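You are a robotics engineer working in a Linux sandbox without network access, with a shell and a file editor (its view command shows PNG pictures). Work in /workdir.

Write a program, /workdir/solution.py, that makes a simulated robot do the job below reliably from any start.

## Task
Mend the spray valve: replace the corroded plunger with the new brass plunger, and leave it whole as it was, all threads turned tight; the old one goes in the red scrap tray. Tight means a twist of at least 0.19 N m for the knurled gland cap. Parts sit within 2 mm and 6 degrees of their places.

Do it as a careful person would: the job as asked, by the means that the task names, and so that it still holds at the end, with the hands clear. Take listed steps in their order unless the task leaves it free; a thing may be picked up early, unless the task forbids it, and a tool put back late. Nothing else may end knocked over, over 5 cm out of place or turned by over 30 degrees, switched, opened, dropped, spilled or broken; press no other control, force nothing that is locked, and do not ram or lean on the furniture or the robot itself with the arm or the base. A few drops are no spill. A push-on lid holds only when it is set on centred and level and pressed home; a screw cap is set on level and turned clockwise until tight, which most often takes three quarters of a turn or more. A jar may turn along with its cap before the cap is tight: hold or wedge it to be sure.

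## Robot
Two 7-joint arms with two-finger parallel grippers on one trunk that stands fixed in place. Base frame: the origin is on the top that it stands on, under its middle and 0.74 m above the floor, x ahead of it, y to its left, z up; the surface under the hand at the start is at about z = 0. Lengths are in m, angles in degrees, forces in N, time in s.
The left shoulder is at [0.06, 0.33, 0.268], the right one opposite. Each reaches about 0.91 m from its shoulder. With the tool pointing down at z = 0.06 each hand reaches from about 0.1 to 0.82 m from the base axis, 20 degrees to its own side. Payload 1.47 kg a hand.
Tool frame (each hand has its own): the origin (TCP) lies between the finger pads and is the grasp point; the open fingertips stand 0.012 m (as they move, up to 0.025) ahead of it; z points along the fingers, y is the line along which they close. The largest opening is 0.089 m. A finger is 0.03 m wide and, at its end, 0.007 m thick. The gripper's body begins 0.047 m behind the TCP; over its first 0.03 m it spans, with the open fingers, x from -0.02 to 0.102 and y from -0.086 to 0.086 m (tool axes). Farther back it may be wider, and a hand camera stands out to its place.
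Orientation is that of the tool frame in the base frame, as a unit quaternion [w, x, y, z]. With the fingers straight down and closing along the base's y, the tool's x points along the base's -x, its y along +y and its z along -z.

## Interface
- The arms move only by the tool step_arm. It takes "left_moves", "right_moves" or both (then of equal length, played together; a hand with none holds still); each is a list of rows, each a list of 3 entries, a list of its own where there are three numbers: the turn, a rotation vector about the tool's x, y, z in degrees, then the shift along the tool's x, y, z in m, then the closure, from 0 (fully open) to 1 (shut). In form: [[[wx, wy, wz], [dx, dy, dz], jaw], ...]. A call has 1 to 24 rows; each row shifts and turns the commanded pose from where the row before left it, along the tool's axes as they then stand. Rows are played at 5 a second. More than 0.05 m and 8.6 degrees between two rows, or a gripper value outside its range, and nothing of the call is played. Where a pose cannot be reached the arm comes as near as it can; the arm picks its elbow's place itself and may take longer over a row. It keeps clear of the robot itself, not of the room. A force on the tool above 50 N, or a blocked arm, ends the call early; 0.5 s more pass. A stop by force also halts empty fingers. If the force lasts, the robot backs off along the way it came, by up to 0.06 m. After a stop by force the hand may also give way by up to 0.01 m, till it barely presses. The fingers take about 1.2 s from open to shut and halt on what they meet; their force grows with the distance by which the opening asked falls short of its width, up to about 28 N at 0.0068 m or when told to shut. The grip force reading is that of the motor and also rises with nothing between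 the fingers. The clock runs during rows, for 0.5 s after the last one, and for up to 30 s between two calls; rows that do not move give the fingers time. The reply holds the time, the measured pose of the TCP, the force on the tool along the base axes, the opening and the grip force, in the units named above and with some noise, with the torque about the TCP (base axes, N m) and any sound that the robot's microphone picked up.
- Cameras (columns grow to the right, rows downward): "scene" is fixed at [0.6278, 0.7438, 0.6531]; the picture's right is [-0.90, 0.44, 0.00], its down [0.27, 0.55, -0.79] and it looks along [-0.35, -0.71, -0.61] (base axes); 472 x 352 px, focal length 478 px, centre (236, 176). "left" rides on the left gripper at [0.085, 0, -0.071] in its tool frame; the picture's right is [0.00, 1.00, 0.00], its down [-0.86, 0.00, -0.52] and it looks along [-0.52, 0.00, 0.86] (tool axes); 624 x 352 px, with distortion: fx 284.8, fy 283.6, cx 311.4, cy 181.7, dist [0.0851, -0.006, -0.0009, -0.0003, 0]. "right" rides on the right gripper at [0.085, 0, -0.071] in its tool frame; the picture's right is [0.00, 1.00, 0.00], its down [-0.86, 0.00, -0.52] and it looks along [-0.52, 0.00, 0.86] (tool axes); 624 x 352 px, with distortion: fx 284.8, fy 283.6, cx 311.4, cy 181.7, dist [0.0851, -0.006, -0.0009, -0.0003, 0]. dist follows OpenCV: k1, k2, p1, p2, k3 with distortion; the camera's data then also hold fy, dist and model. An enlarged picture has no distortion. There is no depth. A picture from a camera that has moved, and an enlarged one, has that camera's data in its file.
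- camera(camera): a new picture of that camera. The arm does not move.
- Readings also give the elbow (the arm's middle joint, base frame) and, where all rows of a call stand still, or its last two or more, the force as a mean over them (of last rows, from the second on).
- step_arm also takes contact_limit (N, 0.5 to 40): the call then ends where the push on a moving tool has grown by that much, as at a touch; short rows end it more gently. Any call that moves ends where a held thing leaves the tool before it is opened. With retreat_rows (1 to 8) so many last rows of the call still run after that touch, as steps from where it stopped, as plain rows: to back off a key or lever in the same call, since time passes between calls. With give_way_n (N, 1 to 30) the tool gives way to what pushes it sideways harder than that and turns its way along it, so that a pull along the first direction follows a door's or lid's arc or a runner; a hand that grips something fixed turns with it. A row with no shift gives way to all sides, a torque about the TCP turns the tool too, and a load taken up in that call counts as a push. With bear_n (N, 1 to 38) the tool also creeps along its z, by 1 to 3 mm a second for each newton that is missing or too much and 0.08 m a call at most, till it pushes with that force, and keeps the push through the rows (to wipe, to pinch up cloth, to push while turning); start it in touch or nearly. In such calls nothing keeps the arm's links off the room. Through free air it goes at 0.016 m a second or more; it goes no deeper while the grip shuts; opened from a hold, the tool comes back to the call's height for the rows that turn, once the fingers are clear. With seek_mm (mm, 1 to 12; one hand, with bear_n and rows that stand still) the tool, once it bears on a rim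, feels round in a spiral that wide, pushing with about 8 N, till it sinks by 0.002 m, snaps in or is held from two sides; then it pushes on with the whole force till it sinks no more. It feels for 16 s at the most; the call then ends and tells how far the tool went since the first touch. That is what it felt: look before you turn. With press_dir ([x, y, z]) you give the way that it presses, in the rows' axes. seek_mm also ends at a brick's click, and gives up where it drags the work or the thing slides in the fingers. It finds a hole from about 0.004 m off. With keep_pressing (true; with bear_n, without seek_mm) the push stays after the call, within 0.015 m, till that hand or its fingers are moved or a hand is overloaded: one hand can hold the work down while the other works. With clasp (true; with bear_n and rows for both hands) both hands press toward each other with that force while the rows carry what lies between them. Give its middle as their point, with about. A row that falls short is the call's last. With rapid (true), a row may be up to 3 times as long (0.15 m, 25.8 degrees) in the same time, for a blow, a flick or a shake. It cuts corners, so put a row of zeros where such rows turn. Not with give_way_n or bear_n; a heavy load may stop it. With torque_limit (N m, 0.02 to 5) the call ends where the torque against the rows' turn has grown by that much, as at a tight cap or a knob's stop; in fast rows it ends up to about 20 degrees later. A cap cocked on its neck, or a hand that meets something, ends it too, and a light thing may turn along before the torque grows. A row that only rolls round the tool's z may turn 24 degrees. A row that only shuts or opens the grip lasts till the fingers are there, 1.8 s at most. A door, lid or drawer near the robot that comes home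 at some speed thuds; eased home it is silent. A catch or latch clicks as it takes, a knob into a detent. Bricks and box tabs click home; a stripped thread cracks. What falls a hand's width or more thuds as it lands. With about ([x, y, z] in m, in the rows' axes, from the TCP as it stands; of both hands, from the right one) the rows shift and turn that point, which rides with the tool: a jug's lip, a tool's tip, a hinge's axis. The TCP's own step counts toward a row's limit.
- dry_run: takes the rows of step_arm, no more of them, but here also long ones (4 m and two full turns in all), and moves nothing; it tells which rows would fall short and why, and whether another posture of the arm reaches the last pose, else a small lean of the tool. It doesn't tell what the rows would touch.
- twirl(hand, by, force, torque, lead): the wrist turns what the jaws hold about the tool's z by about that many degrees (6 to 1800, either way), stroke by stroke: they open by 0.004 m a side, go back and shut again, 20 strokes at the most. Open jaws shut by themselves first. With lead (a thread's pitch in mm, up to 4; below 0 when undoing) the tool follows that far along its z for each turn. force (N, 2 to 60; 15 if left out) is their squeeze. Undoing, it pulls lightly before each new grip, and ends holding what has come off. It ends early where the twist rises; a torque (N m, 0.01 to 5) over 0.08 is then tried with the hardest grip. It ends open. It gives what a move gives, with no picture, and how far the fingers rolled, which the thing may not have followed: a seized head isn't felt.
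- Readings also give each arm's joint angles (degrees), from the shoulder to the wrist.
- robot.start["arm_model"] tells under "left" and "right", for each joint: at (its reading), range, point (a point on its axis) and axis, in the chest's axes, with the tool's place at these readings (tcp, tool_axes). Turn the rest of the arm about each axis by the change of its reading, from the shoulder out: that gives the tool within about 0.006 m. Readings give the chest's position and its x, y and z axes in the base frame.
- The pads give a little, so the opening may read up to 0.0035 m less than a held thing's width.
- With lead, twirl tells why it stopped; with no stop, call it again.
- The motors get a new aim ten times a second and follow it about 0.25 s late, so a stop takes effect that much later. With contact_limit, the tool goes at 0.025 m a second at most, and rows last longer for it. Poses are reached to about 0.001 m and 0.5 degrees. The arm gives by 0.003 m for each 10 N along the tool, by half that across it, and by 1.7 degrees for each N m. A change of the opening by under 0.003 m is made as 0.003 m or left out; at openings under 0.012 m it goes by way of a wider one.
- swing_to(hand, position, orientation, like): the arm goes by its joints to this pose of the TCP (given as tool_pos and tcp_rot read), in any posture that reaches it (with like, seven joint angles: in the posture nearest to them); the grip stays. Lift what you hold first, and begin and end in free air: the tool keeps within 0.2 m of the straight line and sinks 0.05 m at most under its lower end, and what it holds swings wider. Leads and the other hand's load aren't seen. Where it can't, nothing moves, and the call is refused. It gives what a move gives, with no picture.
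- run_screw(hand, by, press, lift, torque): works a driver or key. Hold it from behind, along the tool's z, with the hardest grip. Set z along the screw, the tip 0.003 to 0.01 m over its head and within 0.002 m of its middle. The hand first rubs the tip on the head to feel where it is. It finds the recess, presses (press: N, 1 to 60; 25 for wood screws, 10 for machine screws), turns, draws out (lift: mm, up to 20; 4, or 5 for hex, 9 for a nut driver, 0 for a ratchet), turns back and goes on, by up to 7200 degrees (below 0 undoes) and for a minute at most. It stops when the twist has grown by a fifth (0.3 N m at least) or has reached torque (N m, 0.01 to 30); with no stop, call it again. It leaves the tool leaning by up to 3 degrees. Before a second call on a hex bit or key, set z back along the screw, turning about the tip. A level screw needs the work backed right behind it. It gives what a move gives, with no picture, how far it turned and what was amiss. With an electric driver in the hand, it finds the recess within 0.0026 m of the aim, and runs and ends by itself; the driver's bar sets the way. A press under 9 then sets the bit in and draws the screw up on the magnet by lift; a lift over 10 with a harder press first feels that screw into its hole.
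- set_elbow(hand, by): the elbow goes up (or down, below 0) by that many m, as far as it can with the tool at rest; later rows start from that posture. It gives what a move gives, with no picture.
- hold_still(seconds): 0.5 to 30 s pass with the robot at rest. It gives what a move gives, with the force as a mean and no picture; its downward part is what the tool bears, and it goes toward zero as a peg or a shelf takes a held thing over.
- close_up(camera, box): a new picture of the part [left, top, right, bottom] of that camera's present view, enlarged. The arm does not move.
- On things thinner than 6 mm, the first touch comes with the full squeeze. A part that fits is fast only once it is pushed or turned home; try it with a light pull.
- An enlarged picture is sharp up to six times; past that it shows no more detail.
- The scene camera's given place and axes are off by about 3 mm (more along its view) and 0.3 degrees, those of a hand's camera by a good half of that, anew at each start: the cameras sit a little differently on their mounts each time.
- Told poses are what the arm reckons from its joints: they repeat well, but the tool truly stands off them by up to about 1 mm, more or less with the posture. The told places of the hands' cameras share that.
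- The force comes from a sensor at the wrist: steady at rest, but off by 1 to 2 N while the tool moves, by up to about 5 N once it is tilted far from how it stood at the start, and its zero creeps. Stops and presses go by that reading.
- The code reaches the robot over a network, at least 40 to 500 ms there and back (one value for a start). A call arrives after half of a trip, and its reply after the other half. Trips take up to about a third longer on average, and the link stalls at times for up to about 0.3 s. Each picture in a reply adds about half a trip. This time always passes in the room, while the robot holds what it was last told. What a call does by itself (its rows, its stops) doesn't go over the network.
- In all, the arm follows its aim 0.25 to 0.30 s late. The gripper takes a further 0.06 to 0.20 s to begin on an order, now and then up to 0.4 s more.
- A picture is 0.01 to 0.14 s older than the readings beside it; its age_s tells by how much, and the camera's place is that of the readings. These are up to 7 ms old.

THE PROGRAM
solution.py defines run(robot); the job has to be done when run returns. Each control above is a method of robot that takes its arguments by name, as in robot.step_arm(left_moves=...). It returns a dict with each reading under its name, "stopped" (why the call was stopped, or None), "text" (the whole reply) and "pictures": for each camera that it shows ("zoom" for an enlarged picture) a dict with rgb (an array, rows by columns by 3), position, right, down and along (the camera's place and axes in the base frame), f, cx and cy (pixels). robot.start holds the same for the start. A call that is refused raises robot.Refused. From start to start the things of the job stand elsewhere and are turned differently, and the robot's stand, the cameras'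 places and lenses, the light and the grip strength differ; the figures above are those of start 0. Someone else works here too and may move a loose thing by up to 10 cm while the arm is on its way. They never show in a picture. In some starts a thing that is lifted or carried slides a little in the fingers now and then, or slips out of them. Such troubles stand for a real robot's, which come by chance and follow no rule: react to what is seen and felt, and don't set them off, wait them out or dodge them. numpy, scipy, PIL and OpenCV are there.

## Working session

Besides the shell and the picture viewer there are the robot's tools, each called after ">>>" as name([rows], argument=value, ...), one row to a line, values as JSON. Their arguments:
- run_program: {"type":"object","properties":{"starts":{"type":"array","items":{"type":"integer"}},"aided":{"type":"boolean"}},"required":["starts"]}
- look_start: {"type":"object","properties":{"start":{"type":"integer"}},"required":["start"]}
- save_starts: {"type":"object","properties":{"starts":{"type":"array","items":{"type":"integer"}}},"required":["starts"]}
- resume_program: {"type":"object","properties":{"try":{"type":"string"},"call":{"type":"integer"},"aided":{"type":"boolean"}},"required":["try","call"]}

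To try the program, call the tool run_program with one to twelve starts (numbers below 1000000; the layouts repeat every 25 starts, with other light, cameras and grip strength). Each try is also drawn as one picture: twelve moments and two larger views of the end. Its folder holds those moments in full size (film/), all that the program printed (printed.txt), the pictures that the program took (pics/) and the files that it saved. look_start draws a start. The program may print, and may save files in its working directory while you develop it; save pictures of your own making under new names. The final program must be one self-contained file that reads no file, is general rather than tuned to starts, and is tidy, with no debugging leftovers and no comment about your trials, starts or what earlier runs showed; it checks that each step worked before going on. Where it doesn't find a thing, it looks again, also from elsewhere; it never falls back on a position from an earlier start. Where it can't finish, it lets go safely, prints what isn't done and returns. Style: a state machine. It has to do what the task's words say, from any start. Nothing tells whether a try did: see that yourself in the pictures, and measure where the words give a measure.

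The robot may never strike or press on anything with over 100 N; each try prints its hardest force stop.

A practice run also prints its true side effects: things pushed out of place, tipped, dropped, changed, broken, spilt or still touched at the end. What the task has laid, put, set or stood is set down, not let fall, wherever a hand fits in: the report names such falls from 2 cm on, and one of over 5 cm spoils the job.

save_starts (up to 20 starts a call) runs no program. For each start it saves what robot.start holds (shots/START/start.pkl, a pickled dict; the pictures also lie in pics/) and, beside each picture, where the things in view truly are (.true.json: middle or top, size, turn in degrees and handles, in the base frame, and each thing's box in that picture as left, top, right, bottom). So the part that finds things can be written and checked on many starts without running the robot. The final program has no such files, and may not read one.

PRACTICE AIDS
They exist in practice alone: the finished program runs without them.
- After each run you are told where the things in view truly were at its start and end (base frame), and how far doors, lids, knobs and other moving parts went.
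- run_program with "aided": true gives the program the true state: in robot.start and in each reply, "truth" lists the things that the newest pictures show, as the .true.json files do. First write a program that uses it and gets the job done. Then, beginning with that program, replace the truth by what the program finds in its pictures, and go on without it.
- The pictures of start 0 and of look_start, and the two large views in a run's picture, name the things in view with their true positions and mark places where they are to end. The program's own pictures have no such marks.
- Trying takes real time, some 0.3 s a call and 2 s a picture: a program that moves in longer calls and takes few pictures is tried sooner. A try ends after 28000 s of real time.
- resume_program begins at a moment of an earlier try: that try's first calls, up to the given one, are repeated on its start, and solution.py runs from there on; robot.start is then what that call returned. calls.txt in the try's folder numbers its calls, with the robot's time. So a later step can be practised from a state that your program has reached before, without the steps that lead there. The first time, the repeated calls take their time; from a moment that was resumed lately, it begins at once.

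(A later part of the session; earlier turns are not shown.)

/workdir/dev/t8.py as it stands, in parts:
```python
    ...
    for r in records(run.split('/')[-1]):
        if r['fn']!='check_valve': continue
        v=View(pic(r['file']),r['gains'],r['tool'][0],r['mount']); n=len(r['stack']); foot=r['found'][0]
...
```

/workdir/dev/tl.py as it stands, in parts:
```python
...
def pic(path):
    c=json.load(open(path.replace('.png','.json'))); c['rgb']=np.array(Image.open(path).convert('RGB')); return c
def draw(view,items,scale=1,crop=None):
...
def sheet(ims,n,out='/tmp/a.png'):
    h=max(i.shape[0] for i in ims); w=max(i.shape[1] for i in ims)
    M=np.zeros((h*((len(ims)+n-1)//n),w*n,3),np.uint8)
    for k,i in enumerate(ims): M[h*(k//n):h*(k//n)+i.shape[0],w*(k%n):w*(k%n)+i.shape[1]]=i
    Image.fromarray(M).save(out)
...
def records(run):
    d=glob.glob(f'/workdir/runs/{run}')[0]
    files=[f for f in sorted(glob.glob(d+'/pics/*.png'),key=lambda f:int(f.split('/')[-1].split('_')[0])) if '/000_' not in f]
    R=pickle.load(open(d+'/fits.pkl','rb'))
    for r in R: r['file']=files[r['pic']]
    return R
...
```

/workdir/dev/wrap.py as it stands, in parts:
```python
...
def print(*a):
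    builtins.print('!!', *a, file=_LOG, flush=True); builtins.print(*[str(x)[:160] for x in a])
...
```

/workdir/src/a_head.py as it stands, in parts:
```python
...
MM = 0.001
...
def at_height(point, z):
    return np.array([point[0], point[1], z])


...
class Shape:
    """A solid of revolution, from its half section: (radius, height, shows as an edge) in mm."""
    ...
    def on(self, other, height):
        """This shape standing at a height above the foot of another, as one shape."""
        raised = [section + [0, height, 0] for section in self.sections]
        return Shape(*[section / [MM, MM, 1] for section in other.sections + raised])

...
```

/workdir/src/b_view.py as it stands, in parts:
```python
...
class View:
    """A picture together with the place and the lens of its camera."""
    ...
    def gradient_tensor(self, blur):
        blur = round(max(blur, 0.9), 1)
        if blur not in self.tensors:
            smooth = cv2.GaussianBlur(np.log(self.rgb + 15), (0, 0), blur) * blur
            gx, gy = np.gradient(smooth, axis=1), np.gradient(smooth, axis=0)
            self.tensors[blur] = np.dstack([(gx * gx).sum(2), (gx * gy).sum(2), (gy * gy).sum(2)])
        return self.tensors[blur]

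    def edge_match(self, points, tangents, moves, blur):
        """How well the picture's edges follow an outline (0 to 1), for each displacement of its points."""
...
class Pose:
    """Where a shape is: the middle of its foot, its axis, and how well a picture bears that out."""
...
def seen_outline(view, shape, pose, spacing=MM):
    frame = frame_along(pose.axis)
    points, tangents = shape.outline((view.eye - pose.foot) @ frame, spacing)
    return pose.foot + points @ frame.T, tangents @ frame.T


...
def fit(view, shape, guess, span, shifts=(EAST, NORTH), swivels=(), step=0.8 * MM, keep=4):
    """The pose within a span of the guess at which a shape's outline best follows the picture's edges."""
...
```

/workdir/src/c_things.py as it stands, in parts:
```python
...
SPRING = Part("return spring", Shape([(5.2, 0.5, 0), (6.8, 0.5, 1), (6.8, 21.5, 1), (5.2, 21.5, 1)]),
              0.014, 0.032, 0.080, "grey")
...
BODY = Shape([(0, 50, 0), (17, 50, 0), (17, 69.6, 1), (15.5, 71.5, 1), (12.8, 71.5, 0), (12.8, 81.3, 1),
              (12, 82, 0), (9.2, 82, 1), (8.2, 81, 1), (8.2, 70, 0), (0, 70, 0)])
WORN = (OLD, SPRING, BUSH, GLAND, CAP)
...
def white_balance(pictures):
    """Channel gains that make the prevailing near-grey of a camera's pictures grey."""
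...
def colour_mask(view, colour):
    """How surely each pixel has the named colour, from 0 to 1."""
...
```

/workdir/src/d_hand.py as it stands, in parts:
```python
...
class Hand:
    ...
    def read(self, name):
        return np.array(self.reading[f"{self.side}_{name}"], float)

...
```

```bash
cd /workdir; python3 sumr.py 015 | grep -B1 slide; grep -h "# hold" runs/015_*/log.txt | awk '{print $3,$4}' | sort | uniq -c; for p in "blue push" "knurled" "gland bush" "return spring" "corroded" "new brass"; do echo $p; grep -h "# hold $p" runs/015_*/log.txt | python3 -c "
import sys,re,numpy as np
a=[]
for l in sys.stdin:
    m=re.findall(r'\[(.*?)\]',l); a.append((float(m[0].split()[2]),float(l.split()[-1])))
a=np.array(a); print('  z',np.percentile(a[:,0],[0,5,25,50,75,95,100]).round(1),'score',np.percentile(a[:,1],[0,5,50,100]).round(2))"; done; grep -n -A28 "== put_on gland bush" runs/015_start3/log.txt | cut -c1-170
```

```text
015_start3 calls 222 OK
      slide gland bush 22 23 22 22 22 22 19 20 19 20 tilt 0.0
--
015_start6 calls 226 OK
      slide gland bush 22 23 22 21 20 21 20 tilt 0.0
      slide new brass plunger 23 25 25 26 tilt 0.0
015_start7 calls 222 OK
      slide gland bush 23 20 20 21 20 tilt 0.0
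--
      @134 !! put_on: the new brass plunger does not go home
      slide knurled gland cap 26 26 26 26 26 24 24 24 25 24 24 24 24 24 tilt 1.0
015_start11 calls 228 OK
      slide knurled gland cap 23 23 24 24 23 24 23 24 24 24 24 24 24 tilt 4.0
     38 blue push
     24 corroded plunger
     40 gland bush
     40 knurled gland
     24 new brass
     40 return spring
blue push
  z [-1.3 -0.7 -0.1  0.   0.2  0.5  0.9] score [0.56 0.61 0.64 0.72]
knurled
  z [-1.3 -0.6 -0.1  0.2  0.4  1.3  1.7] score [0.27 0.31 0.4  0.48]
gland bush
  z [-2.8 -0.9 -0.   0.2  0.5  0.8  1. ] score [0.24 0.26 0.35 0.51]
return spring
  z [-1.8 -1.3 -0.   0.4  0.8  1.5  1.6] score [0.44 0.46 0.51 0.57]
corroded
  z [0.1 0.1 0.3 0.4 0.6 0.8 1. ] score [0.32 0.34 0.39 0.45]
new brass
  z [-1.8 -1.5 -0.4  0.1  0.2  0.5  0.8] score [0.38 0.38 0.44 0.52]
328:== put_on gland bush 2
329-160 step_ l 13  t239.8/456 [0.3798, 0.1249, 0.1754] F [0.1, 0.1, -0.3] T 0.01 op 0.0185 28.0 J [45, -14, -12, 140, -4, 54, 64]  
330-      T gland bush [0.379, 0.125, 0.154] 0 164.0
331-161 close_up left
332-  # valve 2 [0.8 0.3 0. ] 0.4659
333-162 close_up left
334-      T gland bush [0.379, 0.124, 0.154] 0 164.0
335-  # hold gland bush [ 0.   0.  -0.1] [-0.6537 -0.     26.6016] 0.3612
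336-163 step_ l 1  t241.5/462 [0.38, 0.1252, 0.1638] F [-0.1, 0.0, 0.3] T 0.0 op 0.0185 28.0 J [45, -13, -12, 141, -3, 51, 64]  
337-      T gland bush [0.379, 0.125, 0.142] 0 164.0
338-164 step_ l 9 {'contact_limit': 4} t244.0/468 [0.3795, 0.1249, 0.1301] F [0.5, 0.3, -0.1] T 0.02 op 0.0185 27.9 J [45, -9, -12, 144, -3, 45, 63]  
339-      T gland bush [0.379, 0.125, 0.108] 0 164.0
340-165 step_ l 5 {'contact_limit': 3} t245.3/471 [0.3796, 0.1248, 0.1285] F [0.0, 0.0, 0.3] T 0.01 op 0.0185 27.9 J [45, -9, -12, 144, -2, 45, 63] STOP stopped in row 3 
341-      T gland bush [0.379, 0.125, 0.107] 0 164.0
342-  # seated gland bush [ 0.6214 -0.3161 -0.1016]
343-166 step_ l 1  t246.5/472 [0.3796, 0.1248, 0.1284] F [0.2, 0.0, 0.0] T 0.01 op 0.0328 0.1 J [45, -9, -12, 144, -2, 45, 63]  
344-167 step_ l 2  t247.5/473 [0.3794, 0.1254, 0.1854] F [0.2, 0.2, 0.2] T 0.0 op 0.0328 0.1 J [44, -15, -11, 139, -3, 55, 64]  
345-168 close_up left
346-  # valve 3 [0.3 0.  0. ] 0.4797
347-== pick_up  3
348-169 step_ l 10  t251.1/479 [0.3906, 0.38, 0.0976] F [0.2, 0.1, 0.2] T 0.02 op 0.0496 0.1 J [29, -16, -39, 154, -16, 40, 32]  
349-170 close_up left
350-  # measure knurled gland cap [ 0.2 -0.1  0. ] 0.5199
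351-171 step_ l 1  t252.5/482 [0.3908, 0.3796, 0.0787] F [0.0, -0.2, -0.1] T 0.01 op 0.0496 0.1 J [30, -12, -40, 155, -14, 35, 30]  
352-172 step_ l 1 {'contact_limit': 5} t254.3/484 [0.3906, 0.3788, 0.0495] F [0.1, 0.2, -0.3] T 0.01 op 0.0496 0.0 J [32, -6, -42, 156, -8, 28, 26]  
353-173 step_ l 1  t256.5/487 [0.3906, 0.3789, 0.0495] F [0.1, 0.3, -0.2] T 0.01 op 0.0347 27.9 J [32, -6, -42, 156, -8, 28, 26]  
354-      T knurled gland cap [0.39, 0.379, 0.026] 0 -79.0
355-  # grip knurled gland cap 0.0347 27.9
356-174 step_ l 1  t257.4/489 [0.3907, 0.3788, 0.0694] F [0.3, 0.0, -1.8] T 0.01 op 0.0347 27.4 J [30, -10, -41, 156, -13, 33, 29]  
```

```bash
cd /workdir; grep -hiE "click|thud|sound|heard|crack" runs/01[345]_*/log.txt | cut -c1-260 | head -5; cat > dev/t10.py <<'EOF'
exec(open('/workdir/dev/tl.py').read()); exec(open('/workdir/src/c_things.py').read())
ims=[]
for run in sorted(glob.glob('/workdir/runs/015_*'))[:12]:
    fs=[f for f in sorted(glob.glob(run+'/pics/*.png'),key=lambda f:int(f.split('/')[-1].split('_')[0])) if '/000_' not in f and 'zoom' not in f and 'scene' not in f]
    side=fs[-1].split('_')[-1]; g=white_balance([pic(run+'/pics/000_'+side)])
    f=[f for f in fs if f.endswith(side)]; f=f[-3] if 'withdraw' in open(run+'/log.txt').read() else f[-2]
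    v=View(pic(f),g); t=v.gradient_tensor(1.2); e=np.sqrt(t[...,0]+t[...,2]); m=colour_mask(v,'yellow')
    inner=cv2.erode((m>0.5).astype(np.uint8),np.ones((9,9),np.uint8))>0
    print(run[-8:],np.percentile(e[inner],[50,80,90,99]).round(3))
    bare=(m>0.5)&(e<0.035)
    im=v.rgb.clip(0,255).astype(np.uint8).copy(); im[~bare]=im[~bare]//2+np.array([0,0,110],np.uint8)
    ims.append(cv2.resize(im,None,fx=0.6,fy=0.6,interpolation=cv2.INTER_AREA))
sheet(ims,4)
EOF
python3 dev/t10.py
```

```text
_start10 [0.012 0.042 0.094 0.284]
_start11 [0.009 0.048 0.137 0.353]
_start13 [0.01  0.042 0.096 0.281]
_start16 [0.014 0.045 0.096 0.253]
_start17 [0.011 0.047 0.103 0.347]
_start18 [0.008 0.04  0.092 0.254]
5_start3 [0.015 0.042 0.098 0.279]
5_start5 [0.009 0.039 0.098 0.307]
5_start6 [0.018 0.04  0.09  0.276]
5_start7 [0.008 0.034 0.075 0.193]
5_start8 [0.011 0.041 0.102 0.311]
5_start9 [0.015 0.04  0.09  0.263]
```

View /tmp/a.png

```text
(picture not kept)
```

```bash
cd /workdir; cat > dev/t11.py <<'EOF'
exec(open('/workdir/dev/tl.py').read()); exec(open('/workdir/src/c_things.py').read())
import collections,functools
@functools.cache
def shp(k,perch):
    if k==0: return BODY
    return WORN[k-1].shape.on(shp(k-1,0),WORN[k-1].seat+perch*MM)
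out=collections.defaultdict(list); perches=np.arange(-3,15.1,1.5)
for run in sorted(glob.glob('/workdir/runs/015_*'))[::2]:
    for r in records(run.split('/')[-1]):
        if r['fn']!='check_valve': continue
        v=View(pic(r['file']),r['gains'],r['tool'][0],r['mount']); n=len(r['stack']); foot=r['found'][0]
        def sc(k,p):
            pts,tg=seen_outline(v,shp(k,p),Pose(foot)); return v.edge_match(pts,tg,np.zeros((1,1,3)),0.3*MM)[0]
        own=[sc(n,p) for p in perches]; nxt=max(sc(n+1,p) for p in perches) if n<5 else 0; prv=sc(n-1,0) if n else 0
        out[n].append(np.r_[own,nxt,prv]-own[2])
for k in sorted(out):
    a=np.array(out[k]); print(k,len(a),'argmax',np.bincount(a.argmax(1),minlength=15)); print('   max',a.max(0).round(2))
EOF
time python3 dev/t11.py
```

```text
0 12 argmax [12  0  0  0  0  0  0  0  0  0  0  0  0  0  0]
   max [ 0.    0.    0.    0.    0.    0.    0.    0.    0.    0.    0.    0.    0.   -0.08 -0.46]
1 18 argmax [ 0  0 18  0  0  0  0  0  0  0  0  0  0  0  0]
   max [-0.03 -0.02  0.   -0.   -0.02 -0.04 -0.04 -0.04 -0.04 -0.04 -0.06 -0.08 -0.09 -0.07 -0.04]
2 18 argmax [0 0 7 7 4 0 0 0 0 0 0 0 0 0 0]
   max [-0.01 -0.    0.    0.02  0.02  0.   -0.01 -0.03 -0.04 -0.03 -0.04 -0.05 -0.04 -0.07 -0.06]
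3 18 argmax [ 0  0 16  2  0  0  0  0  0  0  0  0  0  0  0]
   max [-0.07 -0.02  0.    0.01 -0.06 -0.09 -0.11 -0.11 -0.1  -0.12 -0.14 -0.16 -0.19 -0.28 -0.1 ]
4 18 argmax [ 0  0 18  0  0  0  0  0  0  0  0  0  0  0  0]
   max [-0.06 -0.01  0.   -0.   -0.1  -0.13 -0.14 -0.17 -0.18 -0.2  -0.19 -0.18 -0.19 -0.05 -0.31]
5 9 argmax [0 0 7 2 0 0 0 0 0 0 0 0 0 0 0]
   max [-0.04 -0.02  0.    0.01 -0.05 -0.06 -0.06 -0.07 -0.08 -0.08 -0.09 -0.1  -0.1  -0.43 -0.13]
real	0m46.037s
user	0m45.156s
sys	0m1.044s
```

```bash
cd /workdir; cat > dev/t12.py <<'EOF'
exec(open('/workdir/dev/tl.py').read()); exec(open('/workdir/src/c_things.py').read())
V=[];ims=[]
for run in sorted(glob.glob('/workdir/runs/015_*')):
    for r in records(run.split('/')[-1]):
        if r['fn']=='check_valve' and len(r['stack'])==2 and not r['held']: V.append((View(pic(r['file']),r['gains'],r['tool'][0],r['mount']),at_height(r['found'][0],0.08),0))
        if r['fn']=='measure' and r['part']=='return spring': V.append((View(pic(r['file']),r['gains'],r['tool'][0],r['mount']),r['found'][0],1))
for k in (0,1):
  for v,f,kk in [x for x in V if x[2]==k][:3]: ims.append(draw(v,[(SPRING.shape,Pose(f))],1,(260,300)))
sheet(ims,6)
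for lo,hi,ri,ro in [(0.5,21.5,5.2,6.8),(0.5,22.5,5.2,6.8),(0.5,23.5,5.2,6.8),(0.5,22.5,5.2,7.0),(0.5,22.5,5.6,7.0),(1,22.5,5.2,6.8),(0.5,20.5,5.2,6.8)]:
    S=Shape([(ri,lo,0),(ro,lo,1),(ro,hi,1),(ri,hi,1)]); sc=[[],[]]
    for v,f,k in V: sc[k].append(fit(v,S,Pose(f),0.0015 if k else 0.0004,step=0.4*MM,keep=1).score)
    print(lo,hi,ri,ro,np.mean(sc[0]).round(3),np.mean(sc[1]).round(3))
EOF
python3 dev/t12.py
```

```text
0.5 21.5 5.2 6.8 0.505 0.521
0.5 22.5 5.2 6.8 0.485 0.487
0.5 23.5 5.2 6.8 0.465 0.47
0.5 22.5 5.2 7.0 0.444 0.433
0.5 22.5 5.6 7.0 0.473 0.47
1 22.5 5.2 6.8 0.498 0.498
0.5 20.5 5.2 6.8 0.503 0.537
```

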